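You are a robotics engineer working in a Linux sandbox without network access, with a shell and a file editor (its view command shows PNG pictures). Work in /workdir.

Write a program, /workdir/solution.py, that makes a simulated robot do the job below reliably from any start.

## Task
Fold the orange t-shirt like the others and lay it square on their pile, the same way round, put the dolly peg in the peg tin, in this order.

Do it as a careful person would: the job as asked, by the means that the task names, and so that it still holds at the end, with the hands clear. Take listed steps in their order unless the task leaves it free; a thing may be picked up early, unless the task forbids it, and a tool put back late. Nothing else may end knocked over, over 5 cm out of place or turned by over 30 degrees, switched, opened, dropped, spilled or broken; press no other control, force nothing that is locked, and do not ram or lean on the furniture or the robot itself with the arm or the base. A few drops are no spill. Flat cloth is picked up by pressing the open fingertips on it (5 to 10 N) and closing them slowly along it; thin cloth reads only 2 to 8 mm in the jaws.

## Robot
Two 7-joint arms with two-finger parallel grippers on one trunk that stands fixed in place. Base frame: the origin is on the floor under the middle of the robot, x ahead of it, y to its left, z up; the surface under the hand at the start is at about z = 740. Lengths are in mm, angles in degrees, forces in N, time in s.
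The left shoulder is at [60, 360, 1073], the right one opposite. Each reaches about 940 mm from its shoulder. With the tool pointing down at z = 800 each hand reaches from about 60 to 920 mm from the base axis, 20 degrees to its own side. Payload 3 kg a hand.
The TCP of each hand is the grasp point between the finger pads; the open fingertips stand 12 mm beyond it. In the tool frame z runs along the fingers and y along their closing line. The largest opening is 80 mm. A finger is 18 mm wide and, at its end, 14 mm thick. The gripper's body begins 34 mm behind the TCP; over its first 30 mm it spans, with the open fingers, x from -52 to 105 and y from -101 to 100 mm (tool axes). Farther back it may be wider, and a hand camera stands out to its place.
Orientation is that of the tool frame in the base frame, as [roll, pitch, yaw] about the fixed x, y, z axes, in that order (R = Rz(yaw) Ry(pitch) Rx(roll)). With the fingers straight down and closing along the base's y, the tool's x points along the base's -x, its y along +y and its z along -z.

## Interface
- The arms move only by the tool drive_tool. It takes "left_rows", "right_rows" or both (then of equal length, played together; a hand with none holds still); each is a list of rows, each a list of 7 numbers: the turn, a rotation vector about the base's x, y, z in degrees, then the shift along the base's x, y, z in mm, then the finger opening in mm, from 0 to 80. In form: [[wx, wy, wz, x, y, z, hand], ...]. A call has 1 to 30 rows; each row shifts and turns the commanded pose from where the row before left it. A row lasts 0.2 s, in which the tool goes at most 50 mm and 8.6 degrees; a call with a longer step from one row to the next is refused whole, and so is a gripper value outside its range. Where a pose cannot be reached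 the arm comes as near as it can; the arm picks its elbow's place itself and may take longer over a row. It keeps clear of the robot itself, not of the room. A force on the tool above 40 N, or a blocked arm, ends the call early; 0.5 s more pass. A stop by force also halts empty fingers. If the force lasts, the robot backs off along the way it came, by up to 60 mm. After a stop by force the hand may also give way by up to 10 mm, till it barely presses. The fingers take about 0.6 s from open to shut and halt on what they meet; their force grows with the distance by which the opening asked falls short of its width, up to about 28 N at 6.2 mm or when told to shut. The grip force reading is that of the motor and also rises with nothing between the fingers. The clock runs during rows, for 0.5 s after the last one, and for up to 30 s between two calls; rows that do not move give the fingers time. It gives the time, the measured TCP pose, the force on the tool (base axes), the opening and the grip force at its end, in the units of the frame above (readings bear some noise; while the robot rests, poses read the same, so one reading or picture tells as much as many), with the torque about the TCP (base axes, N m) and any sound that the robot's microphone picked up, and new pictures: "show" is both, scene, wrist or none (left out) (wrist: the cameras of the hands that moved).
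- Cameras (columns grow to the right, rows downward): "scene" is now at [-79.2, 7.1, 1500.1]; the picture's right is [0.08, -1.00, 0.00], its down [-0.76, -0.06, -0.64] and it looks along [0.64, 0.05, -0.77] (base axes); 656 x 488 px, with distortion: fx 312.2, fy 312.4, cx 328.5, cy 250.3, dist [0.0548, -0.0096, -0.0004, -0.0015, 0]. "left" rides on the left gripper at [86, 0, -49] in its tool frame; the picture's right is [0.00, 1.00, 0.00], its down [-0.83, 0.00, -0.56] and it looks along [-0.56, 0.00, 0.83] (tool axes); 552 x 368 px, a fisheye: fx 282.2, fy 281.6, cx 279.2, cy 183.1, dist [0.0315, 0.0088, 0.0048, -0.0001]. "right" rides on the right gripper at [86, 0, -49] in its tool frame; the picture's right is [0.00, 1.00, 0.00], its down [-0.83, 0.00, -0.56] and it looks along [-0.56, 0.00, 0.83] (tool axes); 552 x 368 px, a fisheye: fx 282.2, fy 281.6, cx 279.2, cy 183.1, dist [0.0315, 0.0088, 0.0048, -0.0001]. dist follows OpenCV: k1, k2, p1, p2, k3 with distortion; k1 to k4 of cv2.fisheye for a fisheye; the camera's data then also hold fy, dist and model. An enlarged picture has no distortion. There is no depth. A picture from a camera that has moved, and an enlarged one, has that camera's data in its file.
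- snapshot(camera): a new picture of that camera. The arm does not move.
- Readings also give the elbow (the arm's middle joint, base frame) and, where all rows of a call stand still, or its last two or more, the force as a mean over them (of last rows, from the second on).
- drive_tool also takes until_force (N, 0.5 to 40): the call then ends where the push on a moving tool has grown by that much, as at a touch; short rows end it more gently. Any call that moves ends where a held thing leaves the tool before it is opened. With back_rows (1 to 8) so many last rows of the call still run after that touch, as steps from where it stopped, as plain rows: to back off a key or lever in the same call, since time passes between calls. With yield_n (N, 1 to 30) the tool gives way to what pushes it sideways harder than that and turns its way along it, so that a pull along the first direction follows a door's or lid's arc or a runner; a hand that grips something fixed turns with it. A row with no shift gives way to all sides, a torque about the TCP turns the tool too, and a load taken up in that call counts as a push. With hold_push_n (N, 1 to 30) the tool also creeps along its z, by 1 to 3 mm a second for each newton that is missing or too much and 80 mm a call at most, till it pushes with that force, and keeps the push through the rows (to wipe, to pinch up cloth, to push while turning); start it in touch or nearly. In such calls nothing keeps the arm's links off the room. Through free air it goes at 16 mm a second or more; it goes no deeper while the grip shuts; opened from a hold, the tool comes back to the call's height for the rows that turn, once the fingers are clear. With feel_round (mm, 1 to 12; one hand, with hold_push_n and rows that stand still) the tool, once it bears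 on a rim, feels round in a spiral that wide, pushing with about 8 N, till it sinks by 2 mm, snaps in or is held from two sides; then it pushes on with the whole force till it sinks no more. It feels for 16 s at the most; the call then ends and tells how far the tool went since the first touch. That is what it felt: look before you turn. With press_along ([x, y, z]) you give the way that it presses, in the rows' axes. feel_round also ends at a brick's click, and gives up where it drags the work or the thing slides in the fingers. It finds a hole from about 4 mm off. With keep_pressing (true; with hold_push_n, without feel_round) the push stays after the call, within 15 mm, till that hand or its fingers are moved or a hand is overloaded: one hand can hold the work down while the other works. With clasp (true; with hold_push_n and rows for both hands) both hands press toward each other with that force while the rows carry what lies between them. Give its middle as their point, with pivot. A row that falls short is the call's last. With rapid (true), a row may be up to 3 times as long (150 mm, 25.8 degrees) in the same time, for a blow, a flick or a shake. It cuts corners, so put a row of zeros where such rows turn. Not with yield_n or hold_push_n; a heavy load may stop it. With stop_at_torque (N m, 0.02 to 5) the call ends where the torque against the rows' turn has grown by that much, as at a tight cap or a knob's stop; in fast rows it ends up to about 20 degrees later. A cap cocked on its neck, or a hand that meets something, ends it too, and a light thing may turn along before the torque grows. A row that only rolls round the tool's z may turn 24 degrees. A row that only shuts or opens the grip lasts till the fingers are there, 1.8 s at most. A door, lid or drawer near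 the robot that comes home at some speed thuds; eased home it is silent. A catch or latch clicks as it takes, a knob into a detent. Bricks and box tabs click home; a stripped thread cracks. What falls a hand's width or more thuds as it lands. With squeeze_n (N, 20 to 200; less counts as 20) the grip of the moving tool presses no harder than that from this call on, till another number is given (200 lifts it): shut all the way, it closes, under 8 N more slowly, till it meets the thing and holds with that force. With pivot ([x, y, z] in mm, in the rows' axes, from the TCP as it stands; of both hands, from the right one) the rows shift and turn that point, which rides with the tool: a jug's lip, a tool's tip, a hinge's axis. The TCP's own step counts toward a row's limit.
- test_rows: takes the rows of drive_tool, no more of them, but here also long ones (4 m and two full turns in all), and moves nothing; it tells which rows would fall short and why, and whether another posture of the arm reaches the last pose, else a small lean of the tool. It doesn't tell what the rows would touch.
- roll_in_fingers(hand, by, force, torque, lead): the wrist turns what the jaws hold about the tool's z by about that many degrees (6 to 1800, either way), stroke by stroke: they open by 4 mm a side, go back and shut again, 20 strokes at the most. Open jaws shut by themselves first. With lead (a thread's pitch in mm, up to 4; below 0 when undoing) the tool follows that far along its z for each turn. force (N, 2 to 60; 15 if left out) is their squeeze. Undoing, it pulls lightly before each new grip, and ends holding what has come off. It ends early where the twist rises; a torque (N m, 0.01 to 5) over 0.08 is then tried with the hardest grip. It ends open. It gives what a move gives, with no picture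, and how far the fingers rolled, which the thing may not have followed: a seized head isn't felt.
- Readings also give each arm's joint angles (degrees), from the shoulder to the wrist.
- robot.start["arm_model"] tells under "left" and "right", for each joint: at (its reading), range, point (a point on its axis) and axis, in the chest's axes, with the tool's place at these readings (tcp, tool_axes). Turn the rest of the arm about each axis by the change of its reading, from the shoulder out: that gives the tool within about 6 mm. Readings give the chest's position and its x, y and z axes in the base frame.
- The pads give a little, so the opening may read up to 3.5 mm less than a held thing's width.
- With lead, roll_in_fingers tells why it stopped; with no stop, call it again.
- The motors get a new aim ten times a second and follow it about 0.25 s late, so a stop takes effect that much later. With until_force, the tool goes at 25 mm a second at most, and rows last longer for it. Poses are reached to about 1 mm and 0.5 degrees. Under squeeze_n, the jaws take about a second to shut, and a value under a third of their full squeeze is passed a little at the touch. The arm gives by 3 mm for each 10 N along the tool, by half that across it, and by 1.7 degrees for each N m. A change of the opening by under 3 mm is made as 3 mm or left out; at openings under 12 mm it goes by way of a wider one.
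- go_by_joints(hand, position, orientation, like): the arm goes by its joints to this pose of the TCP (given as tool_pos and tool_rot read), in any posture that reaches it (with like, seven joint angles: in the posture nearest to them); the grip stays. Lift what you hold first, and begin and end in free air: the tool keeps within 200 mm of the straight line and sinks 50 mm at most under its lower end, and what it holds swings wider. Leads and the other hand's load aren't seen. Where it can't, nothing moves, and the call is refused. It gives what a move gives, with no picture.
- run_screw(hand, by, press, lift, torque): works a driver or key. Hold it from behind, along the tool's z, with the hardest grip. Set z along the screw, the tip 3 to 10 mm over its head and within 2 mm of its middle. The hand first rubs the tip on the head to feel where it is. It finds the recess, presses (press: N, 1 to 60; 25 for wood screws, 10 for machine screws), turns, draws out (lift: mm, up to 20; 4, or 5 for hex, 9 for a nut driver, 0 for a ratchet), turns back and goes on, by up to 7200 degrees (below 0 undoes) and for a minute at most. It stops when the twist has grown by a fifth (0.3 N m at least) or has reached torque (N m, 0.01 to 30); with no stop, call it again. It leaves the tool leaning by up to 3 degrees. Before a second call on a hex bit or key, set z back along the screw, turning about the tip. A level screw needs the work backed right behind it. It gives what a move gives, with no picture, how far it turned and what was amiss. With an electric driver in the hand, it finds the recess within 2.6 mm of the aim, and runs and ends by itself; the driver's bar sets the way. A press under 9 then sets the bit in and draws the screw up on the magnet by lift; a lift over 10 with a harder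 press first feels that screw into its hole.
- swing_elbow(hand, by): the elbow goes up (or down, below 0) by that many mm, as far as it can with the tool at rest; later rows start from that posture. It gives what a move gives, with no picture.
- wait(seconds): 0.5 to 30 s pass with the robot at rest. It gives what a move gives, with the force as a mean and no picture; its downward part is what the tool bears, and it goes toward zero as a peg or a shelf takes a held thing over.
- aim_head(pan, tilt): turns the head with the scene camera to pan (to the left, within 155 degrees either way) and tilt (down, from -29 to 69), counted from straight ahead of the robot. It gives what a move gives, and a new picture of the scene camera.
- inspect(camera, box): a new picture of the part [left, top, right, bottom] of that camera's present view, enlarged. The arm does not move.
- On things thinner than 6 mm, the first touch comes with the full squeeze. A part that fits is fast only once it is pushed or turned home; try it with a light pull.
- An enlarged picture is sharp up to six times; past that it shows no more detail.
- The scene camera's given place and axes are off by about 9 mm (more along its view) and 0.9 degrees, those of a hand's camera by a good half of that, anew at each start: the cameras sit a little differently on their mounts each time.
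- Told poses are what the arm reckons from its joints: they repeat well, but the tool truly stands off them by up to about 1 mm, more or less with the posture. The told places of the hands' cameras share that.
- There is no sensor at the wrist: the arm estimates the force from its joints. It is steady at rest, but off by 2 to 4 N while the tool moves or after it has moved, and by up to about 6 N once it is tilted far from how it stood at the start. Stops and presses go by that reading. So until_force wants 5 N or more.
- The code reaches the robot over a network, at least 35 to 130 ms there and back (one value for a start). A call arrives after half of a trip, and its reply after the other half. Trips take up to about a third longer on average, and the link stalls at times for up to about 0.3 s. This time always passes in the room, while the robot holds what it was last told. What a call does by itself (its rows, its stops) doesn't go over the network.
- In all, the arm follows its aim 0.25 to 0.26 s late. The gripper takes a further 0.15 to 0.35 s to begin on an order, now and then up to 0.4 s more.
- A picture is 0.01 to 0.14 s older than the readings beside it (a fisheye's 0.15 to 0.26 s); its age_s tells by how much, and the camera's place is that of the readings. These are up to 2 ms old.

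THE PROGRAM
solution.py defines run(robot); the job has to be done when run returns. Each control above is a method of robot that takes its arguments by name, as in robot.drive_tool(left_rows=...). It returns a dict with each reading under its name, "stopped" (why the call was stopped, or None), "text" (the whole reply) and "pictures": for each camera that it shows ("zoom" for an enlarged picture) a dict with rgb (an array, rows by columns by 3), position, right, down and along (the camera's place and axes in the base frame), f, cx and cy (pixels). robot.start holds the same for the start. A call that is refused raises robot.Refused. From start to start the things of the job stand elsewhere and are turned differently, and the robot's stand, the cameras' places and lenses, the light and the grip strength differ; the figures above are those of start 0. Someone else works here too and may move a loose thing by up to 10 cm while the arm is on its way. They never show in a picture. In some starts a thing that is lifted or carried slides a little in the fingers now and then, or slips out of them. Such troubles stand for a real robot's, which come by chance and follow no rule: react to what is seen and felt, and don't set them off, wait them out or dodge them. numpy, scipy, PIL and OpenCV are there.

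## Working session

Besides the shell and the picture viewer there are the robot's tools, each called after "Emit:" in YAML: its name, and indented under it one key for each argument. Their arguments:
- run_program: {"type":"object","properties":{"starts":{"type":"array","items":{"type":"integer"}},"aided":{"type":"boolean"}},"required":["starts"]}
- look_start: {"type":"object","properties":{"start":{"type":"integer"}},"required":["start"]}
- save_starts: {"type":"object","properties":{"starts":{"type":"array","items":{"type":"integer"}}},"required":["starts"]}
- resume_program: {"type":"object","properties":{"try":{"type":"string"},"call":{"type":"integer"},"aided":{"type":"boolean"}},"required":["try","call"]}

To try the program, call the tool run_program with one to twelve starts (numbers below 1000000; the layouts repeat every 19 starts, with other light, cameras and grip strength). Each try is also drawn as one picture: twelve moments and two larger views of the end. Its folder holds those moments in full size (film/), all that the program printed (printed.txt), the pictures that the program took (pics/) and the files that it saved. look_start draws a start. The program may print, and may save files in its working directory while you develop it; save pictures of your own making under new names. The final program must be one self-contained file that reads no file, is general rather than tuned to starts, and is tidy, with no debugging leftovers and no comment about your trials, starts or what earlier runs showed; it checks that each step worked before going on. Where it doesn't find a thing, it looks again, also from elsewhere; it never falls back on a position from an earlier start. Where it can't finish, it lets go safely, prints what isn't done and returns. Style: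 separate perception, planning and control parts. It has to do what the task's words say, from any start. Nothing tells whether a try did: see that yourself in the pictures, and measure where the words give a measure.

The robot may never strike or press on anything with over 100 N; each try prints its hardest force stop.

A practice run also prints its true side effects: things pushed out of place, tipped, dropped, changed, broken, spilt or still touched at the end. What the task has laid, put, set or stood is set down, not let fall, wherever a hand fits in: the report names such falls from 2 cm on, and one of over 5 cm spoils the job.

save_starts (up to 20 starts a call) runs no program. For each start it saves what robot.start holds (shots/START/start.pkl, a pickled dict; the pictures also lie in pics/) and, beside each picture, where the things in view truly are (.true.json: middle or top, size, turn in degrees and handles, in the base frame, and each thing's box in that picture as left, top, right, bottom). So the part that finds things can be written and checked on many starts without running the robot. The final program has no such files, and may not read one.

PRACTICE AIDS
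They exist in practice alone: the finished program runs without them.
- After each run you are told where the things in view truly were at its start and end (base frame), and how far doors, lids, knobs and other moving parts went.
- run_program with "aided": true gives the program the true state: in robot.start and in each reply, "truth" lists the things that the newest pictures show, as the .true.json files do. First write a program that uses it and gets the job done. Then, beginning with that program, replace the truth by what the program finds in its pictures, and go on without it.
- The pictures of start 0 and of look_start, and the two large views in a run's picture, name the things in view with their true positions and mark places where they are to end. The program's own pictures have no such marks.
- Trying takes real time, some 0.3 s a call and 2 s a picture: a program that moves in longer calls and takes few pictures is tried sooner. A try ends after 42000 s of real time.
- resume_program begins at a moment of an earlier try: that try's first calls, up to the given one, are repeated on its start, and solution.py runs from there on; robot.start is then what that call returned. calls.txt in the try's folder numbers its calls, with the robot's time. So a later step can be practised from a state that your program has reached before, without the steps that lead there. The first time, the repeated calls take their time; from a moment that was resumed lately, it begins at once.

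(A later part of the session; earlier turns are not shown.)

```bash
cd /workdir && cp dev/solution_046.py solution.py && cat src/a_common.py src/c1_plan.py src/c2_fold.py
```

```text
"""Fold the orange t-shirt, lay it on the pile of folded shirts, then put the dolly peg in its tin.

Lengths are in mm and angles in degrees, in the base frame. A hand's pose is the vector
[x, y, z, yaw, lean_x, lean_y]: the fingers point down, turned by yaw, and the top of the
hand leans toward (lean_x, lean_y) by that vector's length.
"""
import itertools
from collections import namedtuple
from contextlib import contextmanager, suppress

import cv2
import numpy as np
from scipy import ndimage, optimize, stats
from scipy.spatial.transform import Rotation

TABLE = 740.0
PILE_TOP, TIN_FLOOR, TIN_RIM = TABLE + 42.0, TABLE + 4.0, TABLE + 30.0
PEG_LENGTH, PEG_WIDTH, PEG_OPENING = 100.0, 16.0, 32.0
HANDS = ('left', 'right')
SIDE = {'left': 1.0, 'right': -1.0}
OTHER = {'left': 'right', 'right': 'left'}
DOWN = np.diag([-1.0, 1.0, -1.0])
OPEN = 80.0
# After so many seconds the shirt is not begun anew.
PATIENCE = 5400.0
# The hands' cameras: place and axes in the tool frame, and their pictures in pixels.
CAMERA = np.array([86.0, 0.0, -49.0])
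CAMERA_AXES = np.array([[0.0, 1.0, 0.0], [-0.83, 0.0, -0.56], [-0.56, 0.0, 0.83]])
PICTURE_SIZE, FOCAL_LENGTH, OVEREXPOSED = np.array([552, 368]), 282.0, 240.0


class Setback(Exception):
    """A step did not work; the job lets go, looks again and goes on from what it sees."""


def unit(angle):
    return np.array([np.cos(np.radians(angle)), np.sin(np.radians(angle))])


def heading(vector):
    return np.degrees(np.arctan2(vector[1], vector[0]))


def wrap(angle, period=360.0):
    return (angle + period / 2) % period - period / 2


def length(vectors):
    return np.linalg.norm(vectors, axis=-1)


def turned(points, angle):
    c, s = unit(angle)
    return np.asarray(points, float) @ np.array([[c, s], [-s, c]])


def cheapest(options):
    """Of tuples that begin with a cost, the rest of the one that costs least."""
    return min(options, key=lambda option: option[0])[1:]


def make_pose(point, z, yaw, lean=(0.0, 0.0)):
    return np.array([point[0], point[1], z, yaw, lean[0], lean[1]], float)


def at_height(pose, z):
    return make_pose(pose, z, pose[3], pose[4:])


def tool_axes(pose):
    lean = Rotation.from_rotvec([-pose[5], pose[4], 0.0], degrees=True)
    return (lean * Rotation.from_euler('z', pose[3], degrees=True)).as_matrix() @ DOWN


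class Frame(namedtuple('Frame', 'origin angle')):
    """A place and a direction on the table."""

    def to_table(self, points):
        return self.origin + turned(points, self.angle)

    def from_table(self, points):
        return turned(np.asarray(points) - self.origin, -self.angle)

    def corners(self, size):
        return self.to_table(np.array([(1, 1), (1, -1), (-1, -1), (-1, 1)]) * size / 2)


# ======================================================================================
# Planning
# ======================================================================================

SHOULDER = {hand: np.array([60.0, 360.0 * side, 1073.0]) for hand, side in SIDE.items()}
UPPER_ARM, FOREARM, WRIST_BACK, WRIST_ASIDE = 326.6, 392.8, 207.0, 88.0
LEAST_STRETCH, MOST_STRETCH, ARM_RADIUS, ARM_ROOM = 245.0, 703.0, 52.0, 38.0
YAW_RANGE = 145.0
THING_HEIGHT, MOST_OVERREACH = 58.0, 35.0
HOP_Z, TRAVEL_Z = TABLE + 90.0, TABLE + 290.0
PARKING = {hand: make_pose((300.0, 600.0 * side), TABLE + 320, -45.0 * side) for hand, side in SIDE.items()}
# In the tool frame: the underside of the gripper's body and of its camera, and the wrist above them.
BODY = np.array([(x, y, -34.0) for x in range(-34, 35, 17) for y in range(-100, 101, 25)]
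                + [(x, y, -34.0) for x in (-52, 52, 70, 88, 105) for y in (-24, 0, 24)]
                + [(x, y, -220.0) for x, y in 55 * unit(np.arange(0, 360, 45)).T])

Pinch = namedtuple('Pinch', 'pose slide width cost')
PINCH_WIDTH = 40.0


def yaw_middle(hand, point):
    """The yaw at which the wrist's last joint stands in the middle of its range."""
    return heading(point[:2] - SHOULDER[hand][:2]) - 45.0 * SIDE[hand]


def within_wrist(hand, point, yaw):
    middle = yaw_middle(hand, point)
    return middle + wrap(yaw - middle)


def wrist_of(hand, pose):
    """The middle of the wrist, and the direction of its hinge toward the other arm."""
    along = tool_axes(pose)[:, 2]
    flange = pose[:3] - WRIST_BACK * along
    hinge = np.cross(along, flange - SHOULDER[hand])
    hinge /= length(hinge)
    return flange - WRIST_ASIDE * np.cross(hinge, along), hinge * SIDE[hand]


def stretch_of(hand, pose):
    return length(wrist_of(hand, pose)[0] - SHOULDER[hand])


def in_reach(hand, pose):
    return (LEAST_STRETCH <= stretch_of(hand, pose) <= MOST_STRETCH
            and abs(pose[3] - yaw_middle(hand, pose)) <= YAW_RANGE)


def eased(hand, pose):
    """The pose turned into the wrist's range, and leaning to or from the shoulder as far as its reach needs."""
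    pose = pose.copy()
    middle = yaw_middle(hand, pose)
    pose[3] = np.clip(pose[3], middle - YAW_RANGE + 1, middle + YAW_RANGE - 1)
    step = unit(heading(SHOULDER[hand][:2] - pose[:2])) * (2.0 if stretch_of(hand, pose) > FOREARM else -2.0)
    while length(pose[4:]) < 54 and not in_reach(hand, pose):
        pose[4:] += step
    return pose


def posture(hand, pose):
    """Roughly the joint angles with which the arm holds a pose with its elbow up, and the place of that elbow."""
    reach = wrist_of(hand, pose)[0] - SHOULDER[hand]
    span, bearing = length(reach), heading(reach)
    cosines = [(UPPER_ARM ** 2 + a ** 2 - b ** 2) / (2 * UPPER_ARM * a) for a, b in ((span, FOREARM), (FOREARM, span))]
    at_shoulder, at_elbow = np.degrees(np.arccos(np.clip(cosines, -1, 1)))
    slant = heading((reach[2], length(reach[:2]))) - at_shoulder
    upper, elbow = slant - 14.6, 206.8 - at_elbow
    angles = [-SIDE[hand] * bearing, upper, 0.0, elbow, 0.0, 180 - upper - elbow + pose[4:] @ unit(bearing),
              SIDE[hand] * (pose[3] - bearing)]
    up, out = UPPER_ARM * unit(slant)
    return angles, SHOULDER[hand] + (*(out * unit(bearing)), up)


def arm_balls(hand, pose):
    """The middles of a row of balls that covers the forearm and the hand."""
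    (wrist, hinge), elbow = wrist_of(hand, pose), posture(hand, pose)[1]
    in_hand = [(0, 0, -240), (0, 0, -140), (0, 55, -70), (0, -55, -70), (60, 0, -70)]
    return np.vstack([np.linspace(elbow, wrist + 80 * hinge, 5), wrist, in_base(pose, in_hand)])


def gap_between(balls, others):
    return length(balls[:, None] - others).min() - 2 * ARM_RADIUS


def arm_gap(poses):
    return gap_between(*itertools.starmap(arm_balls, poses.items()))


def parted(poses, gap, lean=0.0, shift=0.0):
    """Both hands' poses, leaning or shifted apart in steps of that size till the arms keep a gap.

    Far from the robot neither hand shifts ahead, and near it neither shifts back.
    """
    away = unit(heading(poses['left'] - poses['right']))
    back = np.copysign(away[0], (poses['left'][0] + poses['right'][0]) / 2 - 500)
    steps = {hand: make_pose(shift * (side * away - (back, 0)), 0.0, 0.0, side * lean * away)
             for hand, side in SIDE.items()}
    for count in range(9):
        apart = {hand: eased(hand, poses[hand] + count * steps[hand]) for hand in HANDS}
        if arm_gap(apart) > gap:
            break
    return apart


def plan_going_on(ways, poses):
    """The rest of the ways from where a move fell short, with the hands leaning apart up to their last poses."""
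    lean = make_pose((0, 0), 0, 0, 6 * unit(heading(poses['left'] - poses['right'])))
    passed = np.argmin(sum(length((way - poses[hand])[:, :3]) for hand, way in ways.items()))
    return {hand: [pose + SIDE[hand] * lean for pose in (poses[hand], *way[passed + 1:-1])] + way[-1:]
            for hand, way in ways.items()}


def in_base(pose, points):
    return pose[:3] + np.asarray(points) @ tool_axes(pose).T


def fingertips(pose, width):
    return in_base(pose, [(x, side * (width / 2 + 14), 10) for x in (-9, 9) for side in (-1, 1)])


def is_clear(pose, width, table, headroom=14.0):
    """Whether the hand keeps off the table with its body, and off what stands on and behind it altogether."""
    body = in_base(pose, BODY)
    points = np.vstack([body, fingertips(pose, width)])
    return body[:, 2].min() > TABLE + headroom and table.overreach(body) < MOST_OVERREACH and all(
        np.all(table.clearance(points[points[:, 2] < top, :2], tall) > 12)
        for top, tall in ((TIN_RIM + 8, False), (TABLE + THING_HEIGHT, True)))


def plan_letting_go(hand, pose, table):
    """The pose brought within reach, drawn back and raised till the hand's body is off the cloth and other things."""
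    pose = eased(hand, pose)
    pose[0] -= max(table.overreach(in_base(pose, BODY)) + 15 - MOST_OVERREACH, 0)
    while pose[2] < HOP_Z and not is_clear(eased(hand, pose), 28.0, table, headroom=38.0):
        pose = at_height(pose, pose[2] + 3)
    return eased(hand, pose)


def plan_setting_down(hand, way, table):
    """A way with its last stretch kept off what stands on the table."""
    return way[:-1] + [plan_letting_go(hand, pose, table) for pose in np.linspace(*way[-2:], 5)[2:]]


def camera_pose(point, height, yaw, lean=24.0):
    """The pose that holds the hand's camera over a point; at this lean it looks straight down past the fingers."""
    pose = make_pose(point, TABLE + height, yaw, lean * unit(yaw))
    pose[:3] -= tool_axes(pose) @ CAMERA
    return pose


def plan_look(hand, point, height, yaw_now):
    """A pose from which the hand's camera sees a point from above, or from as near there as it gets."""
    easy = SHOULDER[hand][:2] + (450.0, 0.0)
    for share in np.linspace(0, 1, 21):
        for yaw in sorted(range(-270, 271, 15), key=lambda yaw: abs(yaw - yaw_now)):
            pose = camera_pose(point + share * (easy - point), height, yaw)
            if in_reach(hand, pose):
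                return pose
    raise Setback('there is no pose to look from')


def picture_box(pose, point, radius):
    """The part of the hand camera's picture that shows a circle on the table."""
    circle = np.column_stack([point + radius * unit(np.arange(0, 360, 15)).T, np.full(24, TABLE)])
    rays = ((circle - pose[:3]) @ tool_axes(pose) - CAMERA) @ CAMERA_AXES.T
    across = length(rays[:, :2])[:, None]
    pixels = PICTURE_SIZE / 2 + FOCAL_LENGTH * rays[:, :2] / across * np.arctan2(across, rays[:, 2:])
    pixels = np.clip(pixels, 0, PICTURE_SIZE - 1)
    return [int(value) for value in (*pixels.min(0), *pixels.max(0))]


def make_pinch(hand, spot, closing, flip, lean, width=PINCH_WIDTH, tilt=1.5):
    """A pinch of an edge: the inner finger stays on the cloth at the spot, the outer one scoops the edge up to it.

    The tilt lowers the outer finger, but not onto the table, where it would jam as it slides.
    """
    slide = (width / 2 - 4) * unit(closing)
    pose = make_pose(spot - width / 2 * unit(closing), TABLE + 12, within_wrist(hand, spot, closing + flip),
                     lean * unit(closing + 90) - tilt * unit(closing))
    return Pinch(pose, slide, width, 0.0)


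def plan_upright_pinch(hand, spot, closing, **style):
    """A pinch where nothing is in the hand's way."""
    flip = min((-90, 90), key=lambda flip: abs(wrap(closing + flip - yaw_middle(hand, spot))))
    return make_pinch(hand, spot, closing, flip, 0, **style)


def possible_pinches(hand, edge, depth, table, yaw_wanted, swivel, **style):
    """The pinches of an edge that are within reach and clear of other things, the handiest first."""
    spot = edge.point + depth * unit(edge.inward)
    options = []
    for turn, flip, lean in itertools.product(range(-swivel, swivel + 1, 15), (-90, 90), range(-30, 31, 3)):
        pinch = make_pinch(hand, spot, edge.inward + turn, flip, lean, **style)
        twist = 0.05 * abs(pinch.pose[3] - yaw_wanted) + 0.1 * abs(pinch.pose[3] - yaw_middle(hand, spot))
        options.append(pinch._replace(cost=abs(turn) + 1.5 * abs(lean) + twist))
    for pinch in sorted(options, key=lambda pinch: pinch.cost):
        ends = pinch.pose, pinch.pose + np.r_[pinch.slide, np.zeros(4)]
        if all(in_reach(hand, pose) and is_clear(pose, pinch.width, table, headroom=9.0) for pose in ends):
            yield pinch


def plan_pinch(hand, edge, depth, table, yaw_wanted, swivel):
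    return next(possible_pinches(hand, edge, depth, table, yaw_wanted, swivel), None)


def plan_two_pinches(edges, table, swivel, room=ARM_ROOM, width=PINCH_WIDTH, **style):
    """Ever deeper pinches of two edges by the left and the right hand, with the cameras turned outward."""
    outward = {hand: wrap(heading(edges[0].point - edges[1].point) - 90) - 90 * side for hand, side in SIDE.items()}
    plans = []
    for depth in (width - 14, width - 6, width + 2):
        lefts, rights = (
            [pinch for pinch in possible_pinches(hand, edge, depth, table, outward[hand], swivel, width=width, **style)
             if abs(pinch.pose[3] - outward[hand]) < 90] for hand, edge in zip(HANDS, edges))
        balls = [arm_balls('right', right.pose) for right in rights]
        options = []
        for left in lefts:
            own = arm_balls('left', left.pose)
            options += [(left.cost + right.cost + 2 * max(room - gap, 0), left, right)
                        for right, others in zip(rights, balls) if (gap := gap_between(own, others)) > 14]
        if not options:
            break
        plans.append(dict(zip(HANDS, cheapest(options))))
    return plans


def plan_lane(table):
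    """Where to spread the shirt: the frame's origin is at the collar and its x runs to the hem."""
    def along_lane(shape):
        points = np.concatenate([np.linspace(a, b, 5) for a, b in zip(shape, np.roll(shape, -1, 0))])
        return points * (-1, 1) + (SHIRT_LENGTH, 0)

    def lack(have, want):
        return np.maximum(want - have, 0) ** 2

    origins = Grid((220, -650), (620, 450), 10.0).points.reshape(-1, 1, 2)
    best = []
    for angle in range(-30, 31, 3):
        trunk, whole = (origins + turned(along_lane(shape), angle) for shape in (TRUNK, SHIRT))
        cost = 20 * lack(table.inset(trunk).min(1), 25) + lack(table.clearance(trunk).min(1), 80)
        cost += lack(table.clearance(whole).min(1), 40) + 2.5 * angle ** 2
        for hand, side in SIDE.items():
            near, far = (length(origins[:, 0] + turned((along, 75 * side), angle) - SHOULDER[hand][:2])
                         for along in (20, SHIRT_LENGTH))
            cost += 10 * lack(near, 330) + 0.1 * lack(740, far) + 2 * lack(830, far)
        best.append((cost.min(), origins[np.argmin(cost), 0], float(angle)))
    return Frame(*cheapest(best))


def away_from(place):
    return lambda point: -length(point - place)


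def near_corners(liked, other):
    """Which tip to hang the shirt from, given two pairs of corners on the wearer's right and left.

    With the wearer's left side in the right hand, the shirt's back comes to lie on top.
    """
    return lambda point: 3 * np.min(length(np.vstack([liked, other]) - point) + (120, 0, 160, 40))


def plan_drawing_out(lane, yaw):
    """The right hand's first and last poses for drawing the hanging shirt out, its end within the left hand's reach."""
    less = np.clip(length(lane.to_table((200, 0)) - SHOULDER['left'][:2]) - 720, 0, 100)
    return (make_pose(lane.to_table((250, 180 + less / 3)), TABLE + 550, yaw),
            make_pose(lane.to_table((150, less - 320)), TABLE + 230, yaw))


class Pair(namedtuple('Pair', 'lane yaws span')):
    """Both hands abreast of the lane."""

    def at(self, along, z, aside=0.0):
        """The hands' poses, leaning apart where the arms would meet."""
        return parted({hand: make_pose(self.lane.to_table((along, aside + side * self.span / 2)), z, self.yaws[hand])
                       for hand, side in SIDE.items()}, 15.0, lean=3.0)


def plan_laying_away(pair, table):
    """The hands' first and last poses for laying the hanging shirt down away from the robot."""
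    def cost(place):
        ends = pair.lane.to_table(np.add(place, [(0, pair.span / 2), (0, -pair.span / 2)]))
        reach = length(pair.lane.to_table(np.add(place, (-235, 0))) - SHOULDER['left'][:2])
        return (0.2 * length(np.subtract(place, (385, 0))) + 0.5 * max(reach - 820, 0)
                + max(table.overreach(ends) + 80, 0) - min(table.clearance(ends).min(), 50))

    if pair.span < 400:
        return pair.at(-20, TABLE + 450), pair.at(415, TABLE + 32)
    along, aside = min(itertools.product(range(345, 416, 10), range(-40, 81, 10)), key=cost)
    return pair.at(along - 365, TABLE + 350, aside), pair.at(along, TABLE + 32, aside)


def plan_laying_toward(pair):
    """The hands' first and last poses for laying the hanging shirt down toward the robot."""
    for along in range(540, 400, -10):
        first = pair.at(along, TABLE + 425)
        if all(in_reach(hand, first[hand]) for hand in HANDS):
            break
    return first, pair.at(60, TABLE + 26)


def plan_drawing(first, last, count=6):
    """A way that lays hanging cloth down behind the hand: level at first, then ever steeper."""
    shares = np.linspace(0, 1, count + 1)
    return [at_height(first + share * (last - first), first[2] + share ** 1.25 * (last[2] - first[2]))
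            for share in shares]


Flap = namedtuple('Flap', 'edge target arch')
FLAP_DEPTH = 24.0
# How far within the pile's width the creases lie: they spread later, and the upper half is to cover the hem.
SLEEVE_INSET, HEM_INSET = 7.0, 10.0


def sleeve_end(points, beyond):
    """Where the sleeve reaches out farthest, in points along and out from the shirt's middle."""
    along, out = points.T
    return points[np.argmax(out - 2 * np.maximum(np.abs(along - 112) - 20, 0) - 1e3 * (out < beyond))]


def plan_flap(outline, frame, side, half_width, flat):
    """What is to be turned onto the shirt's back next on one side: the hem's corner, the sleeve or nothing.

    Flat is the outline, in the shirt's frame, from before any of it was turned over.
    """
    points = frame.from_table(outline) * (1, side)
    along, out = points.T
    hem = along[np.abs(out) < 60].max(initial=0)
    if out[along > hem - 70].max(initial=0) > half_width + 20:
        corner = points[np.argmax(along + out)]
        tip = points[np.argmax(out - 5 * np.abs(along - corner[0] + 22))]
        place, reach, crease = hem - 22, HEM[1], half_width - HEM_INSET
    elif out[along < 200].max(initial=0) > half_width + 30:
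        tip = sleeve_end(points, half_width + 28)
        place, reach = sleeve_end(flat * (1, side), half_width + 28)
        place, reach, crease = max(place, tip[0]) - 24, min(reach, tip[1] + 35, CUFF[1] + 3), half_width - SLEEVE_INSET
    else:
        return None
    swing = reach - FLAP_DEPTH - crease
    target = frame.to_table((place, side * (crease - swing)))
    return Flap(Edge(frame.to_table(tip * (1, side)), frame.angle - 90 * side), target, 0.65 * swing)


def plan_arch(first, last, arch, count=7):
    """A way over half an ellipse."""
    return [first + (last - first) * (1 - cos) / 2 + (0, 0, arch * sin, 0, 0, 0)
            for cos, sin in unit(np.linspace(0, 180, count + 1)[1:]).T]


def plan_flap_hand(flap, depth, table, yaws):
    """The hand that turns a flap over most easily, its pinch and the pose at which it lets go; or None."""
    options = []
    for hand in HANDS:
        pinch = plan_pinch(hand, flap.edge, depth, table, yaws[hand], swivel=60)
        if pinch:
            inward = unit(flap.edge.inward)
            swivel = wrap(heading(pinch.slide) - flap.edge.inward)
            target = flap.target - (depth - FLAP_DEPTH + 0.15 * abs(swivel)) * inward
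            wanted = make_pose(target, TABLE + 38, pinch.pose[3] - swivel, 10 * inward)
            last = plan_letting_go(hand, wanted, table)
            options.append((pinch.cost + 1.5 * length(last - wanted), hand, pinch, last))
    return cheapest(options) if options else None


def shoulder_edges(strip):
    """The edges beside the collar of a shirt whose sides are folded in, the left one first."""
    along, across = strip.frame.from_table(strip.outline).T
    edges = []
    for side in (1, -1):
        y = side * (reach_out(strip.outline, strip.frame, along.min() + 40, side) - 20)
        edges.append(Edge(strip.frame.to_table((along[np.abs(across - y) < 3].min(), y)), strip.frame.angle))
    return sorted(edges, key=lambda edge: -edge.point[1])


def plan_halving(strip, collar, offset, poses, table, pull=60.0, beyond=40.0):
    """The hands' ways: they pull the shirt toward its collar, then carry the shoulders over to just beyond the hem.

    The collar is to end by that offset to the left of the hem's middle.
    """
    frame = strip.frame
    places = {hand: frame.from_table(pose[:2]) for hand, pose in poses.items()}
    hem_middle = np.mean([side * reach_out(strip.outline, frame, strip.size[0] / 2 - 30, side) for side in (1, -1)])
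    between = np.mean(list(places.values()), 0)[1]
    aside = hem_middle + offset - np.clip(frame.from_table(collar)[1], between - 12, between + 12)
    ways = {hand: [] for hand in HANDS}
    for share, z in ((0, 45), (0.07, 85), (0.25, 140), (0.51, 180), (0.77, 140), (0.96, 75), (1, 38)):
        level = {hand: make_pose(frame.to_table((x - pull + share * (beyond - 2 * x), y + share * aside)),
                                 TABLE + z, poses[hand][3]) for hand, (x, y) in places.items()}
        for hand, pose in parted(level, 58.0 - 40.0 * share, lean=3.0).items():
            ways[hand].append(plan_letting_go(hand, pose, table))
    return ways


def plan_drawing_up(first, shirt, pile, side):
    """The way on which a hand lifts the folded shirt's edge over the pile and draws the rest up after it."""
    end = pile.to_table(shirt.from_table(first[:2]) - (0, 13 * side))
    yaw, way = first[3] + wrap(pile.angle - shirt.angle), length(first[:2] - end)
    return [make_pose(end + (first[:2] - end) * left / way, PILE_TOP + z, yaw)
            for left, z in ((way + 10, 28), (way - 5, 86), (68, 86), (12, 54), (0, 30))]


def plan_squaring(shirt, before, pile, side):
    """Where to press and how to push a corner at the fold, to give the shirt on the pile the shape it had before."""
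    diagonal = unit(135 * side)
    want, have = (outline[np.argsort(outline @ diagonal)[-15:]].mean(0)
                  for outline in (before.frame.from_table(before.outline), pile.from_table(shirt.outline)))
    return pile.to_table(have - 36 * diagonal), turned(np.clip(want - have, (-30, -7), (30, 7)), pile.angle)


def clears_rim(pose, tin):
    """Whether the fingers are both within the tin or both outside it, and the hand's body keeps off it."""
    beyond, body = tin.beyond(fingertips(pose, PEG_OPENING)[:, :2]), in_base(pose, BODY)
    return (beyond.min() > 3 or beyond.max() < -5) and np.all(tin.beyond(body[body[:, 2] < TIN_RIM + 6, :2]) > 10)


def plan_peg_grips(hand, peg, tin, table):
    """The poses in which a hand can hold a peg that lies so, by how the peg then sits in the fingers."""
    grips = {}
    for along, flip, pitch in itertools.product((0, -24, 24), (0, 180), range(-30, 31, 6)):
        spot = peg.to_table((along, 0))
        floor, yaw = TIN_FLOOR if tin.beyond(spot) < 0 else TABLE, within_wrist(hand, spot, peg.angle + flip)
        for roll in (0, -6, 6, -12, 12, -18, 18):
            lean, height = turned((pitch, roll), peg.angle), 13.5 + 0.4 * abs(roll) + 0.08 * abs(pitch)
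            pose = make_pose(spot + (height - PEG_WIDTH / 2) * np.radians(lean), floor + height, yaw, lean)
            if in_reach(hand, pose) and clears_rim(pose, tin) and is_clear(pose, PEG_OPENING, table):
                twist = abs(yaw - yaw_middle(hand, pose))
                grips[along, flip, pitch] = abs(along) + abs(pitch) / 2 + 2 * abs(roll) + 0.03 * twist, pose
                break
    return grips


def peg_places(peg, tin, table):
    """Where the peg may be set down, with costs: in the tin, or on the table where both hands get at it."""
    for flip, turn in itertools.product((0, 180), (-15, 0, 15)):
        yield abs(turn), Frame(tin.frame.origin, tin.frame.angle + flip + turn)
    points = Grid((350, -400), (800, 400), 20.0).points.reshape(-1, 2)
    reach = np.max([length(points - SHOULDER[hand][:2]) for hand in HANDS], 0)
    room = np.minimum(table.room(points), tin.beyond(points))
    cost = 3 * np.maximum(150 - room, 0) + np.maximum(reach - 720, 0) + 0.1 * length(points - peg.origin)
    spot = points[np.argmin(cost)]
    if length(spot - peg.origin) > 40:
        for angle in range(0, 360, 30):
            yield 50 + 0.1 * abs(wrap(angle - peg.angle)), Frame(spot, angle)


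def plan_peg_move(peg, tin, table):
    """A hand and its poses to take the peg and to set it down."""
    options = []
    for hand in HANDS:
        takes = plan_peg_grips(hand, peg, tin, table)
        for extra, place in peg_places(peg, tin, table) if takes else ():
            options += [(extra + cost + takes[sit][0], hand, takes[sit][1], pose)
                        for sit, (cost, pose) in plan_peg_grips(hand, place, tin, table).items() if sit in takes]
    if not options:
        raise Setback('no hand gets at both the peg and its tin')
    return cheapest(options)


def plan_peg_way(first, last, table):
    """A low way from over one pose to over another, rising only over what is taller than the tin."""
    way = []
    for pose in np.linspace(first, last, 14):
        ends = pose[:2] + np.outer((-1, 0, 1), PEG_LENGTH / 2 * unit(pose[3]))
        blocked = table.clearance(ends, tall=True).min() < 15
        way.append(at_height(pose, pose[2] + (THING_HEIGHT + 10 if blocked else 38)))
    return way
```

```bash
cd /workdir && cat src/d1_arms.py src/e2_fold.py
```

```text
# ======================================================================================
# Control
# ======================================================================================

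class Arms:
    """Moves the hands through poses and works their fingers."""

    def __init__(self, robot):
        self.robot, self.reading = robot, robot.start
        self.jaws = dict.fromkeys(HANDS, OPEN)

    def pose(self, hand):
        point = np.array(self.reading[hand + '_tool_pos'], float)
        axes = Rotation.from_euler('xyz', self.reading[hand + '_tool_rot'], degrees=True).as_matrix()
        up = -axes[:, 2]
        pose = make_pose(point, point[2], 0.0, unit(heading(up)) * heading((up[2], length(up[:2]))))
        pose[3] = within_wrist(hand, point, -heading(tool_axes(pose).T @ axes[:, 0]))
        return pose

    def poses(self):
        return {hand: self.pose(hand) for hand in HANDS}

    def opening(self, hand):
        return self.reading[hand + '_opening']

    def holds(self, hand):
        return self.jaws[hand] == 0 and self.opening(hand) > 0.6

    def drive(self, steps, **options):
        """Play each hand's steps (turn, shift and opening); to run into something unasked is a setback."""
        for first in range(0, len(next(iter(steps.values()))), 30):
            rows = {hand + '_rows': np.array(steps[hand][first:first + 30], float).tolist() for hand in steps}
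            try:
                self.reading = self.robot.drive_tool(**rows, **options)
            except self.robot.Refused as refusal:
                raise Setback(f'a move was refused: {refusal}') from refusal
            if self.reading['stopped']:
                if 'until_force' in options or 'left the tool' in self.reading['stopped']:
                    return
                raise Setback(self.reading['stopped'])

    def follow(self, ways, step=45.0, rest=0, **options):
        """Move the hands together, each through its list of poses."""
        now = {hand: self.pose(hand) for hand in ways}
        steps = {hand: [] for hand in ways}
        for goals in zip(*ways.values()):
            changes = {hand: goal - now[hand] for hand, goal in zip(ways, goals)}
            count = 1 + int(max(max(length(d[:3]) / step, length(d[3:]) / 7.0) for d in changes.values()))
            for hand, _ in itertools.product(ways, range(count)):
                then = now[hand] + changes[hand] / count
                turn = Rotation.from_matrix(tool_axes(then) @ tool_axes(now[hand]).T).as_rotvec(degrees=True)
                steps[hand].append([*turn, *(then - now[hand])[:3], self.jaws[hand]])
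                now[hand] = then
        self.drive({hand: steps[hand] + [[0.0] * 6 + [self.jaws[hand]]] * rest for hand in ways}, **options)

    def are_at(self, goals, tolerance):
        return all(length((self.pose(hand) - goal)[:3]) < tolerance for hand, goal in goals.items())

    def carry(self, ways, **options):
        """Follow the ways to their ends with something in each hand, and see that it is still there."""
        for _ in range(4):
            ways = {hand: [eased(hand, pose) for pose in way] for hand, way in ways.items()}
            self.follow(ways, **options)
            if not all(map(self.holds, ways)):
                raise Setback('what was held has slipped out of the fingers')
            if 'until_force' in options or self.are_at({hand: way[-1] for hand, way in ways.items()}, 15.0):
                return
            ways = plan_going_on(ways, self.poses())
        raise Setback('a hand does not get to its place')

    def rise(self, hands, z):
        poses = {hand: eased(hand, at_height(self.pose(hand), z)) for hand in hands if self.pose(hand)[2] < z - 10}
        if len(poses) == 2:
            poses = parted(poses, 70.0, shift=10.0)
        if poses:
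            self.follow({hand: [pose] for hand, pose in poses.items()})

    def swing(self, hand, pose):
        """Take a hand through free air by its joints, which also brings its elbow back up."""
        angles = Rotation.from_matrix(tool_axes(pose)).as_euler('xyz', degrees=True)
        try:
            self.reading = self.robot.go_by_joints(hand=hand, position=pose[:3].tolist(), orientation=angles.tolist(),
                                                   like=[float(angle) for angle in posture(hand, pose)[0]])
        except self.robot.Refused:
            self.follow({hand: [eased(hand, between) for between in np.linspace(self.pose(hand), pose, 6)]})
        if self.reading['stopped']:
            raise Setback(self.reading['stopped'])

    def travel(self, goals, **options):
        """Bring empty hands to poses, over all that stands on the table; an idle hand makes way."""
        places = {hand: PARKING[hand] for hand in HANDS if not self.holds(hand)}
        places.update(goals)
        above = {hand: eased(hand, at_height(pose, max(pose[2], TRAVEL_Z))) for hand, pose in places.items()
                 if length(at_height(pose - self.pose(hand), 0)) > 60}
        if len(above) == 2:
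            above = parted(above, 70.0, shift=10.0)
        self.rise(above, TRAVEL_Z)
        self.rise(places, HOP_Z)
        for hand in sorted(above, key=lambda hand: -arm_gap({hand: above[hand], OTHER[hand]: self.pose(OTHER[hand])})):
            self.swing(hand, above[hand])
        if goals:
            self.follow({hand: [eased(hand, at_height(goal, max(goal[2], z))) for z in (HOP_Z, 0)]
                         for hand, goal in goals.items()}, **options)
        for _ in range(3):
            if self.are_at(goals, 12.0):
                return
            self.follow({hand: [goal] for hand, goal in goals.items()}, **options)
        raise Setback('a hand does not get to its place')

    def pinch(self, pinches, thickness=0.0):
        """Press the open fingers on the cloth and shut them along it."""
        self.jaws.update({hand: pinch.width for hand, pinch in pinches.items()})
        self.travel({hand: at_height(pinch.pose, pinch.pose[2] + 50 + thickness) for hand, pinch in pinches.items()})
        self.follow({hand: [at_height(pinch.pose, pinch.pose[2] + 6 + thickness)] for hand, pinch in pinches.items()},
                    step=6, until_force=12)
        self.jaws.update(dict.fromkeys(pinches, 0.0))
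        self.drive({hand: [[0.0] * 6 + [pinch.width]] * int(4 + thickness / 3)
                    + [[0, 0, 0, *pinch.slide / 5, 0, pinch.width * left / 5] for left in (4, 3, 2, 1, 0)]
                    + [[0.0] * 7] for hand, pinch in pinches.items()}, hold_push_n=7)
        if max(map(self.opening, pinches)) > 4:
            self.drive({hand: [[0.0] * 7] * 2 for hand in pinches}, hold_push_n=7)

    def pinch_both(self, plans, thickness=0.0):
        """Try pairs of pinches till both hands hold the cloth."""
        for pinches in plans:
            self.pinch({hand: pinch for hand, pinch in pinches.items() if not self.holds(hand)}, thickness=thickness)
            if all(map(self.holds, HANDS)):
                return
        raise Setback('the shirt could not be pinched with both hands')

    def release(self, directions, width=28.0):
        """Open the fingers a little and draw them off the cloth, each hand in its direction."""
        self.jaws.update(dict.fromkeys(directions, width))
        self.drive({hand: [[0.0] * 6 + [width]] for hand in directions})
        self.follow({hand: [eased(hand, self.pose(hand) + make_pose(on * unit(direction), up, 0.0))
                            for on, up in ((12, 4), (24, 24), (24, 68))] for hand, direction in directions.items()})


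class Eyes:
    """Takes pictures with the hands' cameras."""

    # Camera places from which the two hands survey the table: x, y to the hand's side, height, yaw, lean.
    SURVEY = ((330, 280, 400, 40, 0), (430, 300, 480, 0, 24), (500, 500, 520, 90, 24),
              (640, 420, 420, 130, 12), (600, 290, 580, 175, 24))

    def __init__(self, arms):
        self.arms = arms
        self.mounts, self.table_tints = {}, {}

    def survey(self):
        """Look over the whole table from several places; this also tells how the cameras sit."""
        shots = {hand: [] for hand in HANDS}
        self.arms.jaws = dict.fromkeys(HANDS, OPEN)
        for x, y, height, yaw, lean in self.SURVEY:
            self.arms.travel({hand: camera_pose((x, y * side), height, -yaw * side, lean)
                              for hand, side in SIDE.items()}, rest=2, show='wrist')
            for hand in HANDS:
                shots[hand].append((self.arms.reading['pictures'][hand], self.arms.pose(hand)))
        sights = []
        for hand in HANDS:
            self.mounts[hand] = find_mount(shots[hand])
            views = [View(picture, pose, self.mounts[hand]) for picture, pose in shots[hand]]
            if hand not in self.table_tints:
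                self.table_tints[hand] = find_table_tint(views)
            sights += [Sight(view, self.table_tints[hand], TableMap.GRID, TABLE) for view in views]
        return TableMap(sights)

    def look(self, hand, point, radius, z, height=520.0):
        """An enlarged picture of the surroundings of a point, taken from above and laid on the level z."""
        self.arms.jaws[hand] = OPEN
        self.arms.travel({hand: plan_look(hand, point, height, self.arms.pose(hand)[3])})
        return self.glance(hand, point, radius, z)

    def glance(self, hand, point, radius, z):
        """The same from where the hand is."""
        pose, mount = self.arms.pose(hand), self.mounts[hand]
        picture = self.arms.robot.inspect(camera=hand, box=picture_box(pose, point, radius))['pictures']['zoom']
        grid = Grid(point - 1.2 * radius, point + 1.2 * radius, 1.0)
        return Sight(View(picture, pose, mount), self.table_tints[hand], grid, z)


class Bench:
    """What all steps share: the robot, the map of the table and the lane where there is room to work."""

    def __init__(self, robot):
        self.arms = Arms(robot)
        self.eyes = Eyes(self.arms)
        self.table = self.eyes.survey()
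        self.lane = plan_lane(self.table)

    @contextmanager
    def trying(self):
        """After a setback within this block the hands are emptied and the job goes on below it."""
        try:
            yield
        except Setback as setback:
            print(f'Setback: {setback}')
            self.let_go()

    def let_go(self):
        """Set down in the lane whatever the hands hold, and lift them off."""
        arms = self.arms
        poses = {hand: arms.pose(hand) for hand in HANDS if arms.holds(hand)}
        if poses:
            middle = np.mean(list(poses.values()), 0)
            shift = self.lane.to_table((300, 0)) - middle[:2]
            if middle[2] > TABLE + 45:
                with suppress(Setback):
                    arms.travel({})
                ways = {hand: [make_pose(pose[:2] + share * shift, z, pose[3], pose[4:])
                               for share, z in ((0, max(pose[2], HOP_Z)), (1, HOP_Z), (1, TABLE + 38))]
                        for hand, pose in poses.items()}
                with suppress(Setback):
                    arms.carry({hand: plan_setting_down(hand, way, self.table) for hand, way in ways.items()})
            with suppress(Setback):
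                arms.release(dict.fromkeys(poses, self.lane.angle), width=50.0)
        arms.jaws = dict.fromkeys(HANDS, 50.0)


class Folding:
    """Folds the spread shirt to the size of those on the pile: both sides onto its back, then in half."""

    def __init__(self, bench, pile):
        self.bench, self.arms, self.eyes, self.table = bench, bench.arms, bench.eyes, bench.table
        self.pile = pile

    def run(self, cloth, frame):
        """Gives the frame of the folded shirt, with x toward its collar."""
        strip, collar = self.fold_sides(cloth, frame)
        if np.any(np.abs(strip.size - (SHIRT_LENGTH, self.pile.size[1])) > 30) or strip.fullness < 0.79:
            raise Setback("the shirt's sides are not folded in straight")
        self.halve(strip, collar)
        return Frame(strip.frame.to_table((strip.size[0] / 3, 0)), strip.frame.angle)

    def fold_sides(self, cloth, frame):
        """Turn both sides onto the back, first the one whose sleeve is spread less; gives the strip and its collar."""
        half_width, flat = self.pile.size[1] / 2, frame.from_table(cloth.outline)
        first = -1 if flat[:, 1].max() > 25 - flat[:, 1].min() else 1
        for side, other_half in ((first, HEM[1] - 4), (-first, half_width - HEM_INSET + 3)):
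            for _ in range(4):
                skew = side * (other_half - reach_out(cloth.outline, frame, 370, -side))
                frame = Frame(frame.origin, frame.angle + heading((370, skew)))
                flap = plan_flap(cloth.outline, frame, side, half_width, flat)
                if not flap:
                    break
                with self.bench.trying():
                    self.turn_over(flap)
                cloth = Cloth(self.eyes.look('right', frame.to_table((SHIRT_LENGTH / 2, 0)), 280, TABLE + 8))
                collar, miss = find_collar(cloth.outline, frame)
                if miss > 8:
                    raise Setback('the shirt has been dragged out of shape')
                frame = Frame(collar.origin, frame.angle)
        return Slab(cloth.outline, frame.angle), frame.origin

    def turn_over(self, flap):
        yaws = {hand: self.arms.pose(hand)[3] for hand in HANDS}
        plans = (plan_flap_hand(flap, FLAP_DEPTH + deeper, self.table, yaws) for deeper in (0, 8, 16, 26, 38))
        for hand, pinch, last in itertools.islice(filter(None, plans), 3):
            self.arms.pinch({hand: pinch}, thickness=2)
            if self.arms.holds(hand):
                self.arms.carry({hand: plan_arch(self.arms.pose(hand), last, flap.arch)})
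                self.arms.release({hand: flap.edge.inward}, width=25.0)
                return
        raise Setback('a side of the shirt could not be pinched')

    def halve(self, strip, collar):
        """Carry the shoulders over to the hem, a little away from the pile: the upper half slides toward it later."""
        edges = shoulder_edges(strip)
        for room in (1.4 * ARM_ROOM, 1.9 * ARM_ROOM):
            with self.bench.trying():
                plans = (plan_two_pinches(edges, self.table, swivel, room, width=44.0, tilt=4.0) for swivel in (0, 30))
                self.arms.pinch_both(next(filter(None, plans), []), thickness=3)
                break
            self.arms.travel({})
        else:
            raise Setback("the shirt's shoulders could not be pinched")
        offset = 9 * np.sign(self.pile.frame.from_table(strip.frame.origin)[1])
        self.arms.carry(plan_halving(strip, collar, offset, self.arms.poses(), self.table))
        self.arms.release(dict.fromkeys(HANDS, strip.frame.angle), width=25.0)


class Stacking:
    """Slides the folded shirt beside the pile, draws it up onto the pile by its edge and squares it there."""

    GAP, ALL_LAYERS = 100.0, 5.8

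    def __init__(self, bench):
        self.bench, self.arms, self.eyes, self.table = bench, bench.arms, bench.eyes, bench.table
        point = self.table.find_pile()
        self.hand = 'left' if point[1] > 0 else 'right'
        self.pile = self.look_at_pile(point)

    def look_at_pile(self, point):
        sight = self.eyes.look(self.hand, point, 230, PILE_TOP - 4, height=440)
        return Slab(find_blob(sight.green, sight.grid, (25e3, 7e4), 'the pile of shirts')).collar_first()

    def look_at_shirt(self, frame, floor):
        """The folded shirt near a frame: its cloth and its shape."""
        cloth = Cloth(self.eyes.look(self.hand, frame.origin, 200, floor + 14, height=440))
        return cloth, Slab(cloth.outline, frame.angle)

    def judge(self, cloth, shirt, slack, on_pile=False):
        """The pile's top looks a little smaller than the pile is, and a shirt gets wider as it is drawn onto it."""
        faults = faults_of_fold(cloth, shirt, self.pile.size + ((9, 7) if on_pile else (11, 0)), slack)
        if faults:
            raise Setback('the shirt is not folded neatly: ' + ', '.join(faults))
        return shirt

    def run(self, frame, slack):
        shirt = self.judge(*self.look_at_shirt(frame, TABLE), 1.0)
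        self.pile = pile = self.look_at_pile(self.pile.frame.origin)
        side = np.sign(pile.frame.from_table(shirt.frame.origin)[1])
        beside = Frame(pile.frame.to_table((0, side * (pile.size[1] + self.GAP))), pile.frame.angle)
        for depth in (44, 54, 62):
            shirt = self.judge(*self.bring_to(beside, shirt), slack)
            if self.draw_up(shirt, side, depth):
                return self.square(shirt, -side, min(slack + 0.5, 1.0))
            shirt = self.look_at_shirt(shirt.frame, TABLE)[1]
        raise Setback('the folded shirt could not be pinched through all its layers')

    def bring_to(self, goal, shirt):
        """Slide the shirt over the table till it lies near a frame; gives how it is last seen."""
        for _ in range(3):
            turn = np.clip(wrap(goal.angle - shirt.frame.angle), -100, 100)
            then = Frame(goal.origin, shirt.frame.angle + turn)
            first, last = (frame.to_table((-12, 0)) for frame in (shirt.frame, then))
            self.push(first, last - first, shirt.frame.angle + 90, turn, TABLE, jaws=OPEN, force=8, step=20)
            cloth, shirt = self.look_at_shirt(then, TABLE)
            off = [*goal.from_table(shirt.frame.origin), wrap(shirt.frame.angle - goal.angle)]
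            if np.all(np.abs(off) < (12, 25, 4)):
                break
        return cloth, shirt

    def square(self, before, pinched, slack):
        """Smooth the side that was pinched, push lagging corners into place and see that the shirt lies neatly."""
        pile = self.pile.frame
        cloth, shirt = self.look_at_shirt(pile, PILE_TOP)
        for side, least in ((pinched, 0), (-pinched, 12), (pinched, 12)):
            spot, shift = plan_squaring(shirt, before, pile, side)
            if length(shift) >= least:
                way = heading(shift)
                self.push(spot, shift + 3 * unit(way), way, 0.0, PILE_TOP, jaws=20.0, force=6, step=8)
                cloth, shirt = self.look_at_shirt(pile, PILE_TOP)
        if edge_offset(self.judge(cloth, shirt, slack, on_pile=True), self.pile) > 24:
            raise Setback('the shirt does not lie square on the pile')

    def push(self, spot, shift, across, turn, floor, jaws, force, step):
        """Press the fingers on the folded shirt, side by side across a direction, and shift and turn them."""
        arms, hand = self.arms, self.hand
        middle = (yaw_middle(hand, spot) + yaw_middle(hand, spot + shift) - turn) / 2
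        yaw = middle + wrap(across - middle, 180)
        arms.jaws[hand] = jaws
        arms.travel({hand: eased(hand, make_pose(spot, floor + 27, yaw))})
        arms.drive({hand: [[0.0] * 6 + [jaws]] * 8}, hold_push_n=force)
        arms.follow({hand: [eased(hand, make_pose(spot + shift, min(arms.pose(hand)[2], floor + 21), yaw + turn))]},
                    step=step, rest=1, hold_push_n=force)

    def draw_up(self, shirt, side, depth):
        """Pinch the side that faces the pile and, if all layers are in the fingers, draw the shirt onto the pile."""
        hand, frame = self.hand, shirt.frame
        spot = frame.to_table((-8, -side * (reach_out(shirt.outline, frame, -8, -side) - depth)))
        closing = frame.angle + 90 * side
        self.arms.pinch({hand: plan_upright_pinch(hand, spot, closing, width=depth + 16.0, tilt=7.5)}, thickness=6)
        whole = self.arms.opening(hand) > self.ALL_LAYERS
        if whole:
            self.arms.carry({hand: plan_drawing_up(self.arms.pose(hand), frame, self.pile.frame, side)}, step=30)
        self.arms.release({hand: closing + 180}, width=40.0)
        return whole


class PegPutting:
    """Puts the dolly peg in its tin."""

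    def __init__(self, bench):
        self.bench, self.arms, self.eyes, self.table = bench, bench.arms, bench.eyes, bench.table

    def run(self):
        """If the peg is not found, the table is surveyed again, and the tin, where it is hard to see from afar."""
        for attempt in range(5):
            with self.bench.trying():
                if attempt:
                    self.table = self.eyes.survey()
                peg_place = tin_place = self.table.find_tin()
                with suppress(Setback):
                    peg_place = tin_place if attempt == 2 else self.table.find_peg()
                return self.work(peg_place, tin_place)
        raise Setback('the dolly peg is not in its tin')

    def work(self, peg_place, tin_place):
        """Move the peg till it is seen lying in the tin."""
        for _ in range(6):
            tin, peg = self.look_at_tin(tin_place), self.look_at_peg(peg_place)
            if lies_in(peg, tin):
                return
            self.table.leave_out(peg.corners((PEG_LENGTH + 40, PEG_WIDTH + 40)), tin.frame.corners(tin.size + 60))
            hand, take, put = plan_peg_move(peg, tin, self.table)
            with self.bench.trying():
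                self.take(hand, take)
                self.bring(hand, take, put, tin)
            peg_place, tin_place = self.arms.pose(hand)[:2], tin.frame.origin
        raise Setback('the dolly peg does not come to lie in its tin')

    def look(self, point, z):
        sight = self.eyes.look('left' if point[1] > 0 else 'right', point, 190, z, height=380)
        self.table.update(sight)
        return sight

    def look_at_tin(self, point):
        sight = self.look(point, TIN_RIM)
        return Slab(find_blob(sight.yellow, sight.grid, (6e3, 4e4), 'the peg tin'))

    def look_at_peg(self, point):
        sight = self.look(point, TABLE + PEG_WIDTH / 2)
        masks = [sight.wood & (sight.greenness < limit) for limit in (0.13, 0.10, 0.08)]
        return find_peg(masks, sight.bare | sight.yellow, sight.grid)

    def take(self, hand, pose):
        self.arms.jaws[hand] = PEG_OPENING
        self.arms.travel({hand: at_height(pose, pose[2] + 34)})
        self.arms.follow({hand: [pose]}, step=6, until_force=8)
        self.arms.jaws[hand] = 0.0
        self.arms.drive({hand: [[0.0] * 7]})
        if abs(self.arms.opening(hand) - PEG_WIDTH) > 7:
            self.open_and_rise(hand)
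            raise Setback('the fingers have missed the peg')

    def bring(self, hand, first, last, tin):
        """Carry the peg to a pose and set it down; if that is in the tin and the tin has gone, carry it back."""
        self.arms.carry({hand: plan_peg_way(first, last, self.table)})
        if tin.beyond(last[:2]) < 0:
            if not is_in_place(tin, self.eyes.glance(hand, tin.frame.origin, 130, TIN_RIM)):
                first, last = last, first
                self.arms.carry({hand: plan_peg_way(first, last, self.table)})
        self.arms.follow({hand: [last]}, step=6, until_force=6)
        self.open_and_rise(hand)

    def open_and_rise(self, hand):
        self.arms.jaws[hand] = PEG_OPENING
        self.arms.drive({hand: [[0, 0, 0, 0, 0, up, PEG_OPENING] for up in (0, 0, 20, 45)]})


def put_shirt_on_pile(bench):
    """Spread, fold and stack the shirt; whenever the outcome is not neat, begin again from where it lies."""
    stacking, spreading = Stacking(bench), Spreading(bench)
    with bench.trying():
        spreading.open_up(bench.table.find_shirt())
    for attempt in range(12):
        with bench.trying():
            return stacking.run(Folding(bench, stacking.pile).run(*spreading.run()), slack=min(0.2 * attempt, 1.0))
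        if bench.arms.reading['t'] > PATIENCE:
            break
    raise Setback('the orange shirt does not lie neatly folded on the pile')


def run(robot):
    try:
        bench = Bench(robot)
    except Setback as setback:
        print(f'Not done: neither the shirt nor the peg, because {setback}')
        return
    for step in (put_shirt_on_pile, lambda bench: PegPutting(bench).run()):
        try:
            step(bench)
        except Setback as setback:
            bench.let_go()
            print(f'Not done: {setback}')
            with suppress(Setback):
                bench.table = bench.eyes.survey()
    with suppress(Setback):
        bench.arms.travel({})
```

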